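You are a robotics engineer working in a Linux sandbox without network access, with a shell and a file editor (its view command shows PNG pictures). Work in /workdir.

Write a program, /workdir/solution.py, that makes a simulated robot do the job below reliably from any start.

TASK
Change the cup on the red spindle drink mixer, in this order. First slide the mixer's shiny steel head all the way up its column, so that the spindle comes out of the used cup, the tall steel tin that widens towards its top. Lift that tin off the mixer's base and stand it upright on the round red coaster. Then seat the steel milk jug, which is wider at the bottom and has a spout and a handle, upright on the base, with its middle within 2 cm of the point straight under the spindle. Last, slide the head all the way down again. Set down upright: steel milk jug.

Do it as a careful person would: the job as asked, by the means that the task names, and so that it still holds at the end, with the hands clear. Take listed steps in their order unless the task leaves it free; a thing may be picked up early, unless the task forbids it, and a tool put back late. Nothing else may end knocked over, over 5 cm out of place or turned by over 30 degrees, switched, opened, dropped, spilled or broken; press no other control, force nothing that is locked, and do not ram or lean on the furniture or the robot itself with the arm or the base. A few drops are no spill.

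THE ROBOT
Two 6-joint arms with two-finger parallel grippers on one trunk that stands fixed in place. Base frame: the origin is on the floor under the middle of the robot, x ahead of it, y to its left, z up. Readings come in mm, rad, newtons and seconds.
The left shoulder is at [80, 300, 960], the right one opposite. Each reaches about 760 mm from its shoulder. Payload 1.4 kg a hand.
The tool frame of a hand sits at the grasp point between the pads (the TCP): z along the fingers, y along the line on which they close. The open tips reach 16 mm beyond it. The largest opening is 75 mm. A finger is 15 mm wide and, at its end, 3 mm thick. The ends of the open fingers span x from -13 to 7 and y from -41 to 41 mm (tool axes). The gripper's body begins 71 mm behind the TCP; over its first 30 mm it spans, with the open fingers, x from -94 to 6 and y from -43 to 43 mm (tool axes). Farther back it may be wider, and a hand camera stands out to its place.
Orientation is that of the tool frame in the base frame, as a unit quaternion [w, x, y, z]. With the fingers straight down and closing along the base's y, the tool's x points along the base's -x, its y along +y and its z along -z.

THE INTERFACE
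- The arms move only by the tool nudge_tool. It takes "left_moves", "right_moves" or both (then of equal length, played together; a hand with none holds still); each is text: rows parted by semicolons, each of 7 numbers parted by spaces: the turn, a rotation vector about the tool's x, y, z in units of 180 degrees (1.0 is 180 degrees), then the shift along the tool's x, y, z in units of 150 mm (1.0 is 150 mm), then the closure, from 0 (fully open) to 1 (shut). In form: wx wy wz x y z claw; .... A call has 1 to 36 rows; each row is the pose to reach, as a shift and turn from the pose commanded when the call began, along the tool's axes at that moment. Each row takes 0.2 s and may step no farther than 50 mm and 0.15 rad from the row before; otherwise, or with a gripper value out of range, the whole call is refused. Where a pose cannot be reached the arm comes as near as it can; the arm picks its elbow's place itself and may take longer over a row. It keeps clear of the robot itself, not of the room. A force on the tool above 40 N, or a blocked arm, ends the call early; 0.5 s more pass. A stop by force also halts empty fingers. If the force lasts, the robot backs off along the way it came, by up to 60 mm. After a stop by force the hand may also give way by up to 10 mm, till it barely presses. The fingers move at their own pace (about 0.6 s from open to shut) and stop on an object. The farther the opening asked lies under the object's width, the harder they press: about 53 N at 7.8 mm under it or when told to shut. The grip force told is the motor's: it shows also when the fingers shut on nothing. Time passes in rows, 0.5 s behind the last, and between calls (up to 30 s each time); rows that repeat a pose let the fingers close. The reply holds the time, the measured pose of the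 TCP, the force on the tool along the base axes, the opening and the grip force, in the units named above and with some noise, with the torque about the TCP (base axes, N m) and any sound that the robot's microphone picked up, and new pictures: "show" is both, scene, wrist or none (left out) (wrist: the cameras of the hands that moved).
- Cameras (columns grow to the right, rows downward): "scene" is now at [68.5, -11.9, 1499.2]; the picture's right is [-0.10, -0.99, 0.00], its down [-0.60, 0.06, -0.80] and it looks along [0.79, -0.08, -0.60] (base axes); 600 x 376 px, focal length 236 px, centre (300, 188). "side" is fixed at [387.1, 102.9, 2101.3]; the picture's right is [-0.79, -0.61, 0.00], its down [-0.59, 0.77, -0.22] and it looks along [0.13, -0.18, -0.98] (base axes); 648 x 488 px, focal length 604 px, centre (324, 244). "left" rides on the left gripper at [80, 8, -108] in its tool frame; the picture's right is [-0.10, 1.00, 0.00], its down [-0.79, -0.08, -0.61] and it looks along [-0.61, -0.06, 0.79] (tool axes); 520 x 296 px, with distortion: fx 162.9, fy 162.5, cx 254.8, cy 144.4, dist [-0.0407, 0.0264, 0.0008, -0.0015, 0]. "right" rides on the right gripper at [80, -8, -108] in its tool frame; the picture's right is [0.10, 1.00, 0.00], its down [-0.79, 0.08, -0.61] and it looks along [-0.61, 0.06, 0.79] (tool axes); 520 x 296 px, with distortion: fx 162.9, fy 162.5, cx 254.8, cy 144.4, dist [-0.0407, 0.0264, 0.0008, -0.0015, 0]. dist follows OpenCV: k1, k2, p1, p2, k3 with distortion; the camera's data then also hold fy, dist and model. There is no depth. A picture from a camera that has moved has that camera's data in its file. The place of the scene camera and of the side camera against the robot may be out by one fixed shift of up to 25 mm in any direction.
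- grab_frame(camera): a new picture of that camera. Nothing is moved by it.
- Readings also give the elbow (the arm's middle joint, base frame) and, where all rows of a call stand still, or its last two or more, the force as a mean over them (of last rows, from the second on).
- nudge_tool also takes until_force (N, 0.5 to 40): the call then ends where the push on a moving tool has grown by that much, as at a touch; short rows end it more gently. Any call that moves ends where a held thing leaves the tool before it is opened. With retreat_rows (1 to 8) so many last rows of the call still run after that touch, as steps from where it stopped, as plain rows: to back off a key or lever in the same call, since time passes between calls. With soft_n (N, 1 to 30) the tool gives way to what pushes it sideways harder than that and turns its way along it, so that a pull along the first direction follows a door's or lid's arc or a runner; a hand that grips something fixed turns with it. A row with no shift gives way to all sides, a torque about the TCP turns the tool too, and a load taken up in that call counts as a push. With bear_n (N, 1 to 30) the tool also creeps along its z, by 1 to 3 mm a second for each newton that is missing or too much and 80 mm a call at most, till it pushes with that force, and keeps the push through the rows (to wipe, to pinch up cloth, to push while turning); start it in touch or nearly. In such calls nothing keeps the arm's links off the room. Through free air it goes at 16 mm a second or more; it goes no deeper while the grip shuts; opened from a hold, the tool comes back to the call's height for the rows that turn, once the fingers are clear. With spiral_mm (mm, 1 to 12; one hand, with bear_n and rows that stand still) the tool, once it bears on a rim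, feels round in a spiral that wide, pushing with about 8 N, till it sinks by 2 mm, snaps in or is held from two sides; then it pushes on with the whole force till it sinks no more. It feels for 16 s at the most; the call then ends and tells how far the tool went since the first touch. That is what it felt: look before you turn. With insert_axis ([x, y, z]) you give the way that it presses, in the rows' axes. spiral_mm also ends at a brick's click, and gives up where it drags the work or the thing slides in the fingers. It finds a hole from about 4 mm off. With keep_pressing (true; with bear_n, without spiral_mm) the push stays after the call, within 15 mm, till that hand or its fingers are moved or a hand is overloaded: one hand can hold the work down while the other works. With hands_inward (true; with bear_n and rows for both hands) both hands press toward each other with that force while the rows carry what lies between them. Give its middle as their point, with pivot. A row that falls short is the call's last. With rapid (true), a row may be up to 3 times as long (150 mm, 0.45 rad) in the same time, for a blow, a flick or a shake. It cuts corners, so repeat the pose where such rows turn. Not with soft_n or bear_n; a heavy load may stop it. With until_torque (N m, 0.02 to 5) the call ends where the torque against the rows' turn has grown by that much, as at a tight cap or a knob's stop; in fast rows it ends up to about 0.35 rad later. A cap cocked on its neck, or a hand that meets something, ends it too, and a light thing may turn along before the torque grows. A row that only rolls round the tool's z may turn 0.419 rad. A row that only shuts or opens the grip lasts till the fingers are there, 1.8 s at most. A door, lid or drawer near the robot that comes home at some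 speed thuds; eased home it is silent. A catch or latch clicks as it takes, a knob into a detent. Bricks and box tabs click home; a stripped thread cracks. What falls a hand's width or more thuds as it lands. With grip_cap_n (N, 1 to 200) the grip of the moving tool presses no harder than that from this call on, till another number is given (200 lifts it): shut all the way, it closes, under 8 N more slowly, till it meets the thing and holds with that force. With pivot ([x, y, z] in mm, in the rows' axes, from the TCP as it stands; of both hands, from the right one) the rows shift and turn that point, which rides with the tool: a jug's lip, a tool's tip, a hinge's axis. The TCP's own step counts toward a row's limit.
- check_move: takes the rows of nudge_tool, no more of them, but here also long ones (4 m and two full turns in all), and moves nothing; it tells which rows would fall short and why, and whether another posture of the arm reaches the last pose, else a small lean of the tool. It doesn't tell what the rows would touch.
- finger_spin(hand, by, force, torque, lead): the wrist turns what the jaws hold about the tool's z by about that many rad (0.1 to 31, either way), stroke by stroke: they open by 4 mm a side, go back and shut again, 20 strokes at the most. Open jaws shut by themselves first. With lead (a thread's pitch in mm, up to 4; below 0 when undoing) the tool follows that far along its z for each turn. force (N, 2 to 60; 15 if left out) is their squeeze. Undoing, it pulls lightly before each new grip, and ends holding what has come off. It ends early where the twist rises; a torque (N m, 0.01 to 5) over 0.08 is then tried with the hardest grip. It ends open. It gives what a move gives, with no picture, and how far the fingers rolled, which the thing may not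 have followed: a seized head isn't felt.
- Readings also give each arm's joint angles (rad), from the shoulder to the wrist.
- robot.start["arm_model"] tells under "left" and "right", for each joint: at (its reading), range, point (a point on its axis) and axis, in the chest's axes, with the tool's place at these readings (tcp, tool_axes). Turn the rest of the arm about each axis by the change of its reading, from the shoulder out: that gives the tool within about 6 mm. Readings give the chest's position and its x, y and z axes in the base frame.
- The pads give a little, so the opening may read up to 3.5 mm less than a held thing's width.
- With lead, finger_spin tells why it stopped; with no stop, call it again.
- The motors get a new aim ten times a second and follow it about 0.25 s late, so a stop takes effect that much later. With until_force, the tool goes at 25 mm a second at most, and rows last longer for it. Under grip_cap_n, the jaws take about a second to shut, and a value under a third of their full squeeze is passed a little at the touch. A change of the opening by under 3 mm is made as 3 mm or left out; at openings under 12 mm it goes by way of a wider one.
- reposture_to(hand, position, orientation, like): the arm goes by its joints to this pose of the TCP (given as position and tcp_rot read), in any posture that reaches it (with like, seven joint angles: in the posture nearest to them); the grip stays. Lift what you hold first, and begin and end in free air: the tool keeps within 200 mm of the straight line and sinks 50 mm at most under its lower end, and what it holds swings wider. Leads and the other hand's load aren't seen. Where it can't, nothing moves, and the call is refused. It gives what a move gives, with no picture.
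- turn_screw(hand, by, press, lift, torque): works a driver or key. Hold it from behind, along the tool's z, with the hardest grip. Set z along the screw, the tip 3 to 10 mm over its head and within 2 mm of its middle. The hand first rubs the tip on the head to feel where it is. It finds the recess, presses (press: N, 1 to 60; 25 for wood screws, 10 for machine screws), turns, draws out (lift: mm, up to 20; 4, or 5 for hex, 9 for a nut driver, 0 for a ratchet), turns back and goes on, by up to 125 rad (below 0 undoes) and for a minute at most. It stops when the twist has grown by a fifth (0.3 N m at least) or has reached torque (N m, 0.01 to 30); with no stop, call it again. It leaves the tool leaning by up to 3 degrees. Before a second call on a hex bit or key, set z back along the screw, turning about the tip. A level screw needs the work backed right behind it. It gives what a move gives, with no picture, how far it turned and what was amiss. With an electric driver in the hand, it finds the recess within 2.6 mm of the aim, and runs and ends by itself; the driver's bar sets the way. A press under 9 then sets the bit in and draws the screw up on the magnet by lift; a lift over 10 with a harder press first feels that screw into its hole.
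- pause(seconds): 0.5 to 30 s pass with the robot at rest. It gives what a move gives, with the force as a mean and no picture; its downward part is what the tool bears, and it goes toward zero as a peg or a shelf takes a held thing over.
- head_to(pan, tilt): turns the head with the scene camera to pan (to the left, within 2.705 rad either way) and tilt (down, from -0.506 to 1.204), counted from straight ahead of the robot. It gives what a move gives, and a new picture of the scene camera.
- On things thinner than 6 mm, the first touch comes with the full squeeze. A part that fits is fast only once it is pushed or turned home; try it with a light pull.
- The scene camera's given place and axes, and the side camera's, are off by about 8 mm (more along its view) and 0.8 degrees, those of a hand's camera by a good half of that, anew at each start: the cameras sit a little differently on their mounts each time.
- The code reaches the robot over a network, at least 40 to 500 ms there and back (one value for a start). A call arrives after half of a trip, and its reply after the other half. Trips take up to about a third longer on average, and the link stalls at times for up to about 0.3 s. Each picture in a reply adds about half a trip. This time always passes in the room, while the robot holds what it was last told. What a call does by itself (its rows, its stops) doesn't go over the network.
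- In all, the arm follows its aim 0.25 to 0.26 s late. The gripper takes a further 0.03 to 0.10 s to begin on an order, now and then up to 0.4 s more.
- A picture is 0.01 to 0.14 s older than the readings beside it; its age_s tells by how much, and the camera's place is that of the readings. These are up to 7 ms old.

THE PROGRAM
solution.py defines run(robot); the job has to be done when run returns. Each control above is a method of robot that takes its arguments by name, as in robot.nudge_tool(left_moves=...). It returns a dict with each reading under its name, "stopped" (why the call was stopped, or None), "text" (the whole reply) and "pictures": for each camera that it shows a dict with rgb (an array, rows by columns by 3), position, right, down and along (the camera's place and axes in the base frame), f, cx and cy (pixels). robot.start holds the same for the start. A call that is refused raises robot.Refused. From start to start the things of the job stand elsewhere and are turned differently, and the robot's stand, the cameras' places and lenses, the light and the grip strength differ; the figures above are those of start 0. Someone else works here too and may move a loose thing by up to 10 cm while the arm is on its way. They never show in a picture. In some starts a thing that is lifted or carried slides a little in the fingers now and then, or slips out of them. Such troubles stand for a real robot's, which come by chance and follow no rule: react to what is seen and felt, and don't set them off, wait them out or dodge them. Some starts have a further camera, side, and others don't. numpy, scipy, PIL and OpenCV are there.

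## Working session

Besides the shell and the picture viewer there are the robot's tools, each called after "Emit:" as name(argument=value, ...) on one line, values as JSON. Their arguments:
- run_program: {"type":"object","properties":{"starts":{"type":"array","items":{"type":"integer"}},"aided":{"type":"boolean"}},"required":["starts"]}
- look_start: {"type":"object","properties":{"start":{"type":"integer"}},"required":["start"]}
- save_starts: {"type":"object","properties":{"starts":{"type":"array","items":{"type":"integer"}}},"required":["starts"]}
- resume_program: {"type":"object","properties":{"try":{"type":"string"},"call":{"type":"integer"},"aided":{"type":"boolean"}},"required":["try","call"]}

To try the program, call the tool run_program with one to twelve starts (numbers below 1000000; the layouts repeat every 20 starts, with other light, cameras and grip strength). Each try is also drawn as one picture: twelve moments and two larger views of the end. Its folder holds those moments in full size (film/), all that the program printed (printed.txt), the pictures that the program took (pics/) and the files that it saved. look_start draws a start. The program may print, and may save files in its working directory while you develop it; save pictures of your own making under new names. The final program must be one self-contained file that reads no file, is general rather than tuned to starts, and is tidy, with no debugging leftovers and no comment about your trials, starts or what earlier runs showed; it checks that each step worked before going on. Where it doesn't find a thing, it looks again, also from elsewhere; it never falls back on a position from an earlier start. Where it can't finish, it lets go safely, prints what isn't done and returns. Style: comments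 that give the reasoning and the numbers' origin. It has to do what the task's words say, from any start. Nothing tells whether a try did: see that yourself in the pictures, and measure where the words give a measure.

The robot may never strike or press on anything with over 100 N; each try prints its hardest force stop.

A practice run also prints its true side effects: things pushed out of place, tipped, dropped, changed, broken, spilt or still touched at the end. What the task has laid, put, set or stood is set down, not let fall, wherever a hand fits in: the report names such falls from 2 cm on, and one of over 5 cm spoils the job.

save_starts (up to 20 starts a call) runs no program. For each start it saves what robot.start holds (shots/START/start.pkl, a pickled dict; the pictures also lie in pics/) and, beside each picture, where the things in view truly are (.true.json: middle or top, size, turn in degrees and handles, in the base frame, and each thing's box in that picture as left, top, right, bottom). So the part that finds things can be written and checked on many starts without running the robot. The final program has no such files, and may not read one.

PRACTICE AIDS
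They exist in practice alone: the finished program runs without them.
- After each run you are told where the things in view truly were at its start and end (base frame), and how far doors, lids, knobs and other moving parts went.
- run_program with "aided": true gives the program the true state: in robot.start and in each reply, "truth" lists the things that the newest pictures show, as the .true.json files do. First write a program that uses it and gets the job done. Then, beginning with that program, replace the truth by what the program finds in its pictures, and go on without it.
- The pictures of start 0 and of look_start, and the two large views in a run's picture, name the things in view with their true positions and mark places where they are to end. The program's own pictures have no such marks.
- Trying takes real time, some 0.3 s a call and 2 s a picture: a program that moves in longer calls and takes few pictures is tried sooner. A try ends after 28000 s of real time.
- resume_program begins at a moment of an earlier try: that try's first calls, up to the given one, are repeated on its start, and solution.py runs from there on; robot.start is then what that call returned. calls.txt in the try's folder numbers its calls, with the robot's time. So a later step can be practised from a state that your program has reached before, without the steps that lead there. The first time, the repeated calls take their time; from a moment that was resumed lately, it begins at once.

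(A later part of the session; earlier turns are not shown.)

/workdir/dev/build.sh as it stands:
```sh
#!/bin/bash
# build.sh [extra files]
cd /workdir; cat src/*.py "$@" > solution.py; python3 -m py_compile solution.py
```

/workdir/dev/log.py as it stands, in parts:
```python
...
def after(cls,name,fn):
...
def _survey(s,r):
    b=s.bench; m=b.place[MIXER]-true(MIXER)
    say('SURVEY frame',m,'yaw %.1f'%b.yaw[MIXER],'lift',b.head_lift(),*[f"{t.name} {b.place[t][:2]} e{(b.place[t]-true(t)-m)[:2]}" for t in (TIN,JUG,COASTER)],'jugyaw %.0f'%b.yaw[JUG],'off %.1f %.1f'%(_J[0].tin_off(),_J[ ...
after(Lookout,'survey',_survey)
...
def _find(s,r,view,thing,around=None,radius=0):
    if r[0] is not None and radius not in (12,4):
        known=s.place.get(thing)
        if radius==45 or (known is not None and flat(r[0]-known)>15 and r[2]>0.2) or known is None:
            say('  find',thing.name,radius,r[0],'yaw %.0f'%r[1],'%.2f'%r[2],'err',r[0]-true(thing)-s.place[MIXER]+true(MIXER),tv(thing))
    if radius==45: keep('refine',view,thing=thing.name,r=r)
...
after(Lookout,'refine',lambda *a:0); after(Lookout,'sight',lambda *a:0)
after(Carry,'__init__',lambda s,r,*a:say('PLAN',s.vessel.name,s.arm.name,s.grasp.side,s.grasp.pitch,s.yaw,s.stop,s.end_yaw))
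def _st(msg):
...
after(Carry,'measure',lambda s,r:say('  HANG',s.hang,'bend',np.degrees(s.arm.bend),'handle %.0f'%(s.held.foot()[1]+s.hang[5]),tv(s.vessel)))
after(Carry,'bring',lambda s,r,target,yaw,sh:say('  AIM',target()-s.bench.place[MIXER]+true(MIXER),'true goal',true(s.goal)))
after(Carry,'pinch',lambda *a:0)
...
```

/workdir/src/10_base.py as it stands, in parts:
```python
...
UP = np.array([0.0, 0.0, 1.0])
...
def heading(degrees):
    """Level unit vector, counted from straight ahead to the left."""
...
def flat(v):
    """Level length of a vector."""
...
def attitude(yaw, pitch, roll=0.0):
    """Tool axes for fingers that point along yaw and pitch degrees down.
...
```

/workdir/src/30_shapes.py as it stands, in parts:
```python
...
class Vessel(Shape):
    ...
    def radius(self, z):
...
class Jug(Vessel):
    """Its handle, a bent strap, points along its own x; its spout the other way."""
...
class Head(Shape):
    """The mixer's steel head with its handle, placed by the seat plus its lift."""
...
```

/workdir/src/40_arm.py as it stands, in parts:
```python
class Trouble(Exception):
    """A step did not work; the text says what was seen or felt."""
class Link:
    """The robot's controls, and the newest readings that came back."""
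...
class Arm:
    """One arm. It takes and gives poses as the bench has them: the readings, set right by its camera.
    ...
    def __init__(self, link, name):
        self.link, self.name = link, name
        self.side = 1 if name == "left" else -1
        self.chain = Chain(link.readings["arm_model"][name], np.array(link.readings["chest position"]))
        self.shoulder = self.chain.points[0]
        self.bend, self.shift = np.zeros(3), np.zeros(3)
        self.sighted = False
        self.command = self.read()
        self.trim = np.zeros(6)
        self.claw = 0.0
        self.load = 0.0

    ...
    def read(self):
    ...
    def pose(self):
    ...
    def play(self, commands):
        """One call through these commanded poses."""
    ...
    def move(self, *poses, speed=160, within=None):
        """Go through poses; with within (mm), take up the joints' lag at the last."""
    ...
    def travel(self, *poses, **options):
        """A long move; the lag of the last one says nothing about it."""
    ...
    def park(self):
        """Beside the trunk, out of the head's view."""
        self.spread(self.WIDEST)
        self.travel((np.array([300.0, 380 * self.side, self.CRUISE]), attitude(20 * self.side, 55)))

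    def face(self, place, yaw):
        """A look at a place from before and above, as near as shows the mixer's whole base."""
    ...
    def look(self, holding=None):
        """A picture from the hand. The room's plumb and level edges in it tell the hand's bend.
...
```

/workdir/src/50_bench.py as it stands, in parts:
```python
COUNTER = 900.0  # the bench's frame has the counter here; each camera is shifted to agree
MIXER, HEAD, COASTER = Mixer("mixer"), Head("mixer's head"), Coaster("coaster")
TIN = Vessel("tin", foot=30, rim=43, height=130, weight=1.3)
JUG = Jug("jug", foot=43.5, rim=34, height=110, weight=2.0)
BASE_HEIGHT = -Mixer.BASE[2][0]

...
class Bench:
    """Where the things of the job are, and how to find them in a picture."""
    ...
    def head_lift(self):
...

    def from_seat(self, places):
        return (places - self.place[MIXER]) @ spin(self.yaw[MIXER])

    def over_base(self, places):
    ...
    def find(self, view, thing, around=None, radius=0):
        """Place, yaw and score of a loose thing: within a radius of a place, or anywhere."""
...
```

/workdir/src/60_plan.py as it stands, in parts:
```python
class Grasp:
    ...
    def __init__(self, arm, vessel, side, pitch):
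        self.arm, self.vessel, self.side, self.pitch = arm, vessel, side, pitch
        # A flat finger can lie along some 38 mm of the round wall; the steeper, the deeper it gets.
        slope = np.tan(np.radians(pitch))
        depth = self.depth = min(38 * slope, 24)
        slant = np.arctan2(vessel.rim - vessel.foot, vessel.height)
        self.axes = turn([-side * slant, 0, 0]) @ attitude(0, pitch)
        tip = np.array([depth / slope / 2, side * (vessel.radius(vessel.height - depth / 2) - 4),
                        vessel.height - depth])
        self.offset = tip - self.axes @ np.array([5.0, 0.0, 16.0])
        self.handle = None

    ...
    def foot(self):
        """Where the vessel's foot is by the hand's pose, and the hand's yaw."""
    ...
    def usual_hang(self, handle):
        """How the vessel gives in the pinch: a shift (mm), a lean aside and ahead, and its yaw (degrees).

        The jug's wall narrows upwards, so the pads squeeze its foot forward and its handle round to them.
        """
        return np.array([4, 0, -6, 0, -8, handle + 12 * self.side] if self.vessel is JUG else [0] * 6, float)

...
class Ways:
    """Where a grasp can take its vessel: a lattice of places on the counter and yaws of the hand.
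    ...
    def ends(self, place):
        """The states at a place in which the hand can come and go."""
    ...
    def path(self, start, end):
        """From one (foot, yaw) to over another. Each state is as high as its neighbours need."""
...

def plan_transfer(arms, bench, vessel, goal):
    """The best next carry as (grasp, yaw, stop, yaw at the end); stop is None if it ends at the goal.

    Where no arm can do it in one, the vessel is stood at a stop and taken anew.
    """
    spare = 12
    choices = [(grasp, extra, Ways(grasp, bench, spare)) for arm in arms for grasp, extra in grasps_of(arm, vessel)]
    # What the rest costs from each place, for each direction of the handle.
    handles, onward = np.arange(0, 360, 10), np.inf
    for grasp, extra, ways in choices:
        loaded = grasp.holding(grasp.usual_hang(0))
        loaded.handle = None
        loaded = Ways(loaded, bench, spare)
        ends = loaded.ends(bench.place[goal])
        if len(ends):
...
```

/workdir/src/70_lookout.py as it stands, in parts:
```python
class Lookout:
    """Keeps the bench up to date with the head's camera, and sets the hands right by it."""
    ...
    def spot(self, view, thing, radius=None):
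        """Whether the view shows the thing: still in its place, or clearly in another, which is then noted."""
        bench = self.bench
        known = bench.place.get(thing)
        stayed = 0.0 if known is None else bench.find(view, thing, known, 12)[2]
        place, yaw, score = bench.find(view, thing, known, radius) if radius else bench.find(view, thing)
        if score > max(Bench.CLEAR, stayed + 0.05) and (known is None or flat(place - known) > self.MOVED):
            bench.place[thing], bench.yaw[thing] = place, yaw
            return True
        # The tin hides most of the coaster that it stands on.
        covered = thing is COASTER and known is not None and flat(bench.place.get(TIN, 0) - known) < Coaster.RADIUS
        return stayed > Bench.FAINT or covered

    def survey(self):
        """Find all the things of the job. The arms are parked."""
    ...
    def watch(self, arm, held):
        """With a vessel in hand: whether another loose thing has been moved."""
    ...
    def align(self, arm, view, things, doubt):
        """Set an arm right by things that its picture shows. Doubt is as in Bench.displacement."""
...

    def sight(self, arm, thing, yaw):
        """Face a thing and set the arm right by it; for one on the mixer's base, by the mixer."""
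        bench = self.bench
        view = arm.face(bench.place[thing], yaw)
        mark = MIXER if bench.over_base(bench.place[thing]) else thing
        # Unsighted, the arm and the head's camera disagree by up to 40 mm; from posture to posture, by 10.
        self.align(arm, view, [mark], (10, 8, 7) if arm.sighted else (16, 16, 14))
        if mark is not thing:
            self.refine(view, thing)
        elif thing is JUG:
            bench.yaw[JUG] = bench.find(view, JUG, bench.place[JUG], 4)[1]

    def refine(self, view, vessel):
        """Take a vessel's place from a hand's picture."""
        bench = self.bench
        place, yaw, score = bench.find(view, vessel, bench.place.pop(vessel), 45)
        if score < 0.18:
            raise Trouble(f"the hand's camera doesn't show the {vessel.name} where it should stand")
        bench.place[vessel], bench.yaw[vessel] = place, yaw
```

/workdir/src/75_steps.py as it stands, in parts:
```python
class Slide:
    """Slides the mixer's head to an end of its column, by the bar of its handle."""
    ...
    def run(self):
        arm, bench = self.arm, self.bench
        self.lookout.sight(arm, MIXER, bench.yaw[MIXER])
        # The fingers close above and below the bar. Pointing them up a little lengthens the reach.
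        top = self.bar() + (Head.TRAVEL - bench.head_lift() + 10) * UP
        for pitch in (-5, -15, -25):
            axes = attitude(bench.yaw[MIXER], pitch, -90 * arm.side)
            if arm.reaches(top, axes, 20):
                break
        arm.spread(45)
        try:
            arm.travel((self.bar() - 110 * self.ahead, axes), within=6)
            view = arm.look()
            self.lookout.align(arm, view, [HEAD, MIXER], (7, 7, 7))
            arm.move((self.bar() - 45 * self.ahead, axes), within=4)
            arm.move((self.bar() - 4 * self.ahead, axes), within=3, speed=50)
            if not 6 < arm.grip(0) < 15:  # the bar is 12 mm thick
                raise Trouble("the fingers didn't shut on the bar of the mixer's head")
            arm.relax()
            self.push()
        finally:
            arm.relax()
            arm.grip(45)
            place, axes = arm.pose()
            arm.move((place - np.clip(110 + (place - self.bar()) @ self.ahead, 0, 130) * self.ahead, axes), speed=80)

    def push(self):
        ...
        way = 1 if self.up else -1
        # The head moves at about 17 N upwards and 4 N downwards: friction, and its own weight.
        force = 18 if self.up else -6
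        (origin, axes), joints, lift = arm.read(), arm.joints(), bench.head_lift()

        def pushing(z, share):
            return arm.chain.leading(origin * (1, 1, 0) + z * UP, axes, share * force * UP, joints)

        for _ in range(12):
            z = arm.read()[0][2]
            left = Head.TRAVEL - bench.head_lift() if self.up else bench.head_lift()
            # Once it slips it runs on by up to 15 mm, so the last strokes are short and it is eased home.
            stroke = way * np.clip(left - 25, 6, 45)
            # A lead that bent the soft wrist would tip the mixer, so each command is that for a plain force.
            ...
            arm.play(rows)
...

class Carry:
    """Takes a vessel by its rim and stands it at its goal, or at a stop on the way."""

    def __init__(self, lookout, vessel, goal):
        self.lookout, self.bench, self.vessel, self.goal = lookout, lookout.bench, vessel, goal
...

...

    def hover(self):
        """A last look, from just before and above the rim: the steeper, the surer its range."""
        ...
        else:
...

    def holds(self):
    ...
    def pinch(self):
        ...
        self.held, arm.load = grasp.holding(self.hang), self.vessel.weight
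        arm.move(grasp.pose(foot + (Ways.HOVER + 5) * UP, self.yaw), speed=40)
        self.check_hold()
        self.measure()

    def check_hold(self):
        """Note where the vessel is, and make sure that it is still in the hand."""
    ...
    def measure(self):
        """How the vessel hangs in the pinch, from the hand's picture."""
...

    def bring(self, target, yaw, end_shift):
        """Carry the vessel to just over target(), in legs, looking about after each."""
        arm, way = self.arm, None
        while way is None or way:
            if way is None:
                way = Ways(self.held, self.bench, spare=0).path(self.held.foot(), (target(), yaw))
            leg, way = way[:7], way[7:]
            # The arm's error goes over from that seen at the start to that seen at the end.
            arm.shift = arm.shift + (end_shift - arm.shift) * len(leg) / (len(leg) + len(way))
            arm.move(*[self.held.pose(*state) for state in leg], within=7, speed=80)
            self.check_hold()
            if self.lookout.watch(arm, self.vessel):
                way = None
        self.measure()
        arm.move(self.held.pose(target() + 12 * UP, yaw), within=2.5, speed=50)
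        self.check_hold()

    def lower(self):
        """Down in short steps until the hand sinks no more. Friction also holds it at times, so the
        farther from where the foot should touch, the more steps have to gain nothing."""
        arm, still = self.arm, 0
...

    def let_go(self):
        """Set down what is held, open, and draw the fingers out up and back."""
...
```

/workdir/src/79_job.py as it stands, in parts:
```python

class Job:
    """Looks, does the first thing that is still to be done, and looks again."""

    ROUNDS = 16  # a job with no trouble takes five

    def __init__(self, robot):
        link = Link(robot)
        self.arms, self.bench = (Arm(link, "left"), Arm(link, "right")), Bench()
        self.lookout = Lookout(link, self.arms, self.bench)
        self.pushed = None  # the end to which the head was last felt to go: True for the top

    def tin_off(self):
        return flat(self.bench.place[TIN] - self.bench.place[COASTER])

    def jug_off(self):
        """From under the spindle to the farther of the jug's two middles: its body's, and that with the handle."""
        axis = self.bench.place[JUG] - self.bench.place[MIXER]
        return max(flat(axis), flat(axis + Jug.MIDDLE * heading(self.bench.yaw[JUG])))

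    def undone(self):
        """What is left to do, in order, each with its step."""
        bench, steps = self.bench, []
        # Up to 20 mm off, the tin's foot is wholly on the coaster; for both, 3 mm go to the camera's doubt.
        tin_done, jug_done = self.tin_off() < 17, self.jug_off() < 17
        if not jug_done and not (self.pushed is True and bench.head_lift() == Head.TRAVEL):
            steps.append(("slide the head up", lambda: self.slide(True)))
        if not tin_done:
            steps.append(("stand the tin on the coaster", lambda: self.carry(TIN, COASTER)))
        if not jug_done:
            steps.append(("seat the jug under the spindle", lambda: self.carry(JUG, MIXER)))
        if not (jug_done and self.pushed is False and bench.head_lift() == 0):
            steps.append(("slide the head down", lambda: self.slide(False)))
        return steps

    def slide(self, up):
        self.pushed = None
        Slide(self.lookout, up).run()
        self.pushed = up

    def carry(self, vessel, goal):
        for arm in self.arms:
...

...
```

```bash
cd /workdir; python3 - <<'E'
import re
def sub(f,a,b):
    s=open(f).read(); assert s.count(a)==1,(f,a,s.count(a)); open(f,'w').write(s.replace(a,b))
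P='src/60_plan.py'
sub(P,'''        # A flat finger can lie along some 38 mm of the round wall; the steeper, the deeper it gets.
        slope = np.tan(np.radians(pitch))
        depth = self.depth = min(38 * slope, 24)
''','''        # A flat finger can lie along some 35 mm of the round wall; the steeper, the deeper it gets.
        slope = np.tan(np.radians(pitch))
        depth = self.depth = min(35 * slope, 22)
''')
sub(P,'''        tip = np.array([depth / slope / 2, side * (vessel.radius(vessel.height - depth / 2) - 4),
''','''        # The pads press on a triangle of wall. Its middle, a third of the way back from the tip,
        # has to lie where the wall runs along the fingers, or they squeeze the vessel away.
        tip = np.array([depth / slope / 3, side * (vessel.radius(vessel.height - depth / 2) - 4),
''')
sub(P,'''np.array([4, 0, -6, 0, -8, handle + 12 * self.side] if self.vessel is JUG else [0] * 6, float)''',
 '''np.array([2, 0, -2, 0, -4, handle + 5 * self.side] if self.vessel is JUG else [0] * 6, float)''')

L='src/70_lookout.py'
sub(L,'''        known = bench.place.get(thing)
        stayed = 0.0 if known is None else bench.find(view, thing, known, 12)[2]
''','''        known, stayed = bench.place.get(thing), 0.0
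        if known is not None:
            place, _, score = bench.find(view, thing, known, 12)
            stayed = score if score and flat(place - known) <= self.MOVED else 0.0
''')
s=open(L).read()
a=s.index('    def sight(self'); b=s.index('    def refine(self')
s=s[:a]+'''    def sight(self, arm, thing, yaw):
        """Face a thing and set the arm right by it; for one on the mixer's base, by the mixer."""
        bench = self.bench
        view = arm.face(bench.place[thing], yaw)
        # Unsighted, the arm and the head's camera disagree by up to 40 mm; from posture to posture, by 10.
        doubt = (10, 8, 7) if arm.sighted else (16, 16, 14)
        if bench.over_base(bench.place[thing]):
            self.align(arm, view, [MIXER], doubt)
            for vessel in (TIN, JUG):
                if bench.over_base(bench.place[vessel]):
                    self.refine(view, vessel)
            return
        if thing is JUG:
            # The head's camera is too far off to tell the handle from the spout.
            bench.yaw[JUG] = bench.find(view, JUG, bench.place[JUG], 30)[1]
        self.align(arm, view, [thing], doubt)

'''+s[b:]
open(L,'w').write(s)

S='src/75_steps.py'
sub(S,'''        self.lookout.sight(arm, MIXER, bench.yaw[MIXER])
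        # The fingers close''','''        self.lookout.sight(arm, MIXER, bench.yaw[MIXER])
        if not self.up and not bench.at_goal(JUG):
            raise Trouble("from close by, the jug isn't under the spindle")
        # The fingers close''')
s=open(S).read()
a=s.index('        for _ in range(12):\n            z = arm.read()'); b=s.index('class Carry:')
s=s[:a]+'''        for _ in range(14):
            z = arm.read()[0][2]
            left = Head.TRAVEL - bench.head_lift() if self.up else bench.head_lift()
            # The last strokes are short, to ease it home; downwards it runs on by up to 15 mm.
            stroke = np.clip(left - 10, 15, 45) if self.up else -np.clip(left - 35, 6, 40)
            # A lead that bent the soft wrist would tip the mixer, so each command is that for a plain force.
            rows = [pushing(z, share) for share in np.sin(np.linspace(0, np.pi / 2, 15)[1:])]
            rows += [pushing(z + part * stroke, 1) for part in np.minimum(np.arange(1, 16) / 12, 1)]
            rows += [pushing(z + stroke, share) for share in np.linspace(1, 0, 8)[1:]]
            try:
                arm.play(rows)
            except Trouble:
                # Against the end stop, push and friction together can pass the arm's force limit.
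                if left > self.NEAR:
                    raise
                return
            now = arm.read()[0][2]
            bench.place[HEAD] = bench.place[MIXER] + (lift + now - origin[2]) * UP
            if way * (now - z) < 1.5:
                if left <= self.NEAR:
                    return
                force += 2 * way
                if abs(force) > (26 if self.up else 14):
                    break
        raise Trouble(f"the mixer's head stopped {bench.head_lift():.0f} mm up its column")


'''+s[b:]
s=s.replace('''handle."""

    def __init__(self, lookout, up):''','''handle."""

    NEAR = 8  # the arm's readings tell the way along the column to within that

    def __init__(self, lookout, up):''')
a=s.index('    def __init__(self, lookout, vessel, goal):'); b=s.index('    def hover(self)')
s=s[:a]+'''    def __init__(self, lookout, vessel):
        self.lookout, self.bench, self.vessel, self.goal = lookout, lookout.bench, vessel, GOALS[vessel]
        self.hang = None
        self.plan()

    def plan(self):
        self.grasp, self.yaw, self.stop, self.end_yaw = plan_transfer(self.lookout.arms, self.bench, self.vessel)
        self.arm, self.held = self.grasp.arm, self.grasp

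    def run(self):
        arm, bench, lookout, vessel = self.arm, self.bench, self.lookout, self.vessel
        lookout.sight(arm, vessel, self.yaw)
        if bench.at_goal(vessel):
            return
        self.plan()  # anew, with what the closer look has shown
        if self.arm is not arm:
            return
        end_shift = None
        if self.stop is None and flat(bench.place[self.goal] - bench.place[vessel]) > 80:
            # The vessel will block the hand's view, so the goal is sighted beforehand.
            shift = arm.shift
            lookout.sight(arm, self.goal, self.end_yaw)
            end_shift, arm.shift = arm.shift, shift
        lookout.sight(arm, vessel, self.yaw)
        self.hover()
        origin, shift = bench.place[vessel], arm.shift
        try:
            self.pinch()
            self.bring(self.target, self.end_yaw, shift if end_shift is None else end_shift)
        except Trouble:
            if self.holds() and self.hang is not None:
                self.bring(lambda yaw: origin, self.yaw, shift)
            raise
        finally:
            self.let_go()
        view = arm.face(bench.place[vessel if self.stop is not None else self.goal], self.end_yaw)
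        if bench.over_base(bench.place[vessel]):
            lookout.align(arm, view, [MIXER], (3, 3, 3))
        lookout.refine(view, vessel)

    def target(self, yaw):
        """Where the foot is to stand. The jug's two middles go to either side of the spindle."""
        if self.stop is not None:
            return self.stop
        if self.vessel is JUG:
            return self.bench.place[self.goal] - Jug.MIDDLE / 2 * heading(yaw + self.hang[5])
        return self.bench.place[self.goal]

'''+s[b:]
s=s.replace("self.yaw), speed=40)\n        self.check_hold()","self.yaw), within=6, speed=40)\n        self.check_hold()")
a=s.index('    def bring(self'); b=s.index('    def lower(self)')
s=s[:a]+'''    def bring(self, target, yaw, end_shift):
        """Carry the vessel to just over target(yaw), in legs, looking about after each."""
        arm, way = self.arm, None
        while way is None or way:
            if way is None:
                ways = Ways(self.held, self.bench, spare=0)
                yaw = min(ways.yaws[ways.ends(target(yaw))], key=lambda other: abs(other - yaw), default=yaw)
                way = ways.path(self.held.foot(), (target(yaw), yaw))
            leg, way = way[:7], way[7:]
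            # The arm's error goes over from that seen at the start to that seen at the end.
            arm.shift = arm.shift + (end_shift - arm.shift) * len(leg) / (len(leg) + len(way))
            arm.move(*[self.held.pose(*state) for state in leg], within=7, speed=80)
            self.check_hold()
            if self.lookout.watch(arm, self.vessel):
                way = None
        self.measure()
        arm.move(self.held.pose(target(yaw) + 12 * UP, yaw), within=2.5, speed=50)
        self.check_hold()

'''+s[b:]
open(S,'w').write(s)

sub(P,'def plan_transfer(arms, bench, vessel, goal):','def plan_transfer(arms, bench, vessel):')
sub(P,'    spare = 12\n','    goal, spare = GOALS[vessel], 12\n')
B='src/50_bench.py'
sub(B,"BASE_HEIGHT = ","GOALS = {TIN: COASTER, JUG: MIXER}\nBASE_HEIGHT = ")
sub(B,'''    def from_seat(self''','''    def at_goal(self, vessel):
        """The jug may be 20 mm off, and so far off the tin's foot is wholly on the coaster; 3 go to the camera's doubt.

        The jug has two middles, its body's and that with the handle: both count.
        """
        off = self.place[vessel] - self.place[GOALS[vessel]]
        return max(flat(off), flat(off + (vessel is JUG) * Jug.MIDDLE * heading(self.yaw[vessel]))) < 17

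    def from_seat(self''')
open('src/79_job.py','w').write('''

class Job:
    """Looks, does the first thing that is still to be done, and looks again."""

    ROUNDS = 20  # a job with no trouble takes five

    def __init__(self, robot):
        link = Link(robot)
        self.arms, self.bench = (Arm(link, "left"), Arm(link, "right")), Bench()
        self.lookout = Lookout(link, self.arms, self.bench)
        self.pushed = None  # the end to which the head was last felt to go: True for the top

    def undone(self):
        """What is left to do, in order, each with its step."""
        bench, steps = self.bench, []
        jug_done = bench.at_goal(JUG)
        if not jug_done and not (self.pushed is True and bench.head_lift() == Head.TRAVEL):
            steps.append(("slide the head up", lambda: self.slide(True)))
        if not bench.at_goal(TIN):
            steps.append(("stand the tin on the coaster", lambda: self.carry(TIN)))
        if not jug_done:
            steps.append(("seat the jug under the spindle", lambda: self.carry(JUG)))
        if not (jug_done and self.pushed is False and bench.head_lift() == 0):
            steps.append(("slide the head down", lambda: self.slide(False)))
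        return steps

    def slide(self, up):
        Slide(self.lookout, up).run()
        self.pushed = up

    def carry(self, vessel):
        for arm in self.arms:
            if not arm.sighted:
                # How far an arm truly reaches decides where the other has to leave the vessel.
                near = min((MIXER, COASTER), key=lambda thing: flat(self.bench.place[thing] - arm.shoulder))
                self.lookout.sight(arm, near, 0)
                self.clear()
        Carry(self.lookout, vessel).run()

    def clear(self):
        """Park the arms: first straight back till the hand is before the mixer, then aside."""
        for arm in self.arms:
            place, axes = arm.pose()
            if place[2] < COUNTER + 30:
                # The hands start low before the counter's edge.
                arm.travel((place + (-40, 0, 150), attitude(0, 75)))
                arm.park()
            elif flat(place - arm.parking) > 50:
                front = self.bench.place[MIXER][0] - 170 if MIXER in self.bench.place else place[0]
                arm.travel((np.array([min(place[0], front), place[1], max(place[2], Arm.CRUISE)]), axes))
                arm.park()

    def run(self):
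        """Gives what is left undone. A step that fails is tried anew from a fresh look."""
        left, blind = ["all of it"], 0
        for _ in range(self.ROUNDS):
            try:
                self.clear()
                blind += 1
                self.lookout.survey()
                blind = 0
                steps = self.undone()
                left = [name for name, _ in steps]
                if not steps:
                    break
                steps[0][1]()
            except Trouble as trouble:
                print(f"Trouble: {trouble}.")
                if blind == 2:
                    break
        try:
            self.clear()
        except Trouble as trouble:
            print(f"Trouble: {trouble}.")
        return left


def run(robot):
    left = Job(robot).run()
    print("Not done: " + "; ".join(left) + "." if left else "Done.")
''')
A='src/40_arm.py'
sub(A,'''        self.shoulder = self.chain.points[0]
''','''        self.shoulder = self.chain.points[0]
        self.parking = np.array([300.0, 380 * self.side, self.CRUISE])
''')
sub(A,"self.travel((np.array([300.0, 380 * self.side, self.CRUISE]), attitude(20 * self.side, 55)))","self.travel((self.parking, attitude(20 * self.side, 55)))")
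D='dev/log.py'
sub(D,",'off %.1f %.1f'%(_J[0].tin_off(),_J[0].jug_off()))",")")
sub(D,"after(Carry,'__init__',","after(Carry,'plan',")
sub(D,"target()-s.bench","target(yaw)-s.bench")
sub(D,"radius not in (12,4)","radius not in (12,4)")
sub(D,"if radius==45 or (known","if radius in (30,45) or (known")
E
grep -n "within=6, speed=40" src/75_steps.py; sed -i 's/plan_transfer(\(.*\),goal)/plan_transfer(\1)/' dev/t2.py; dev/build.sh dev/log.py
```

```text
159:        arm.move(grasp.pose(foot + (Ways.HOVER + 5) * UP, self.yaw), within=6, speed=40)
```

```bash
cd /workdir; python3 - <<'E'
f='src/79_job.py'; s=open(f).read()
s=s.replace('''                self.clear()
                blind += 1
''','''                blind += 1
                self.clear()
''')
open(f,'w').write(s)
E
dev/build.sh dev/log.py
```

```text
(no output)
```

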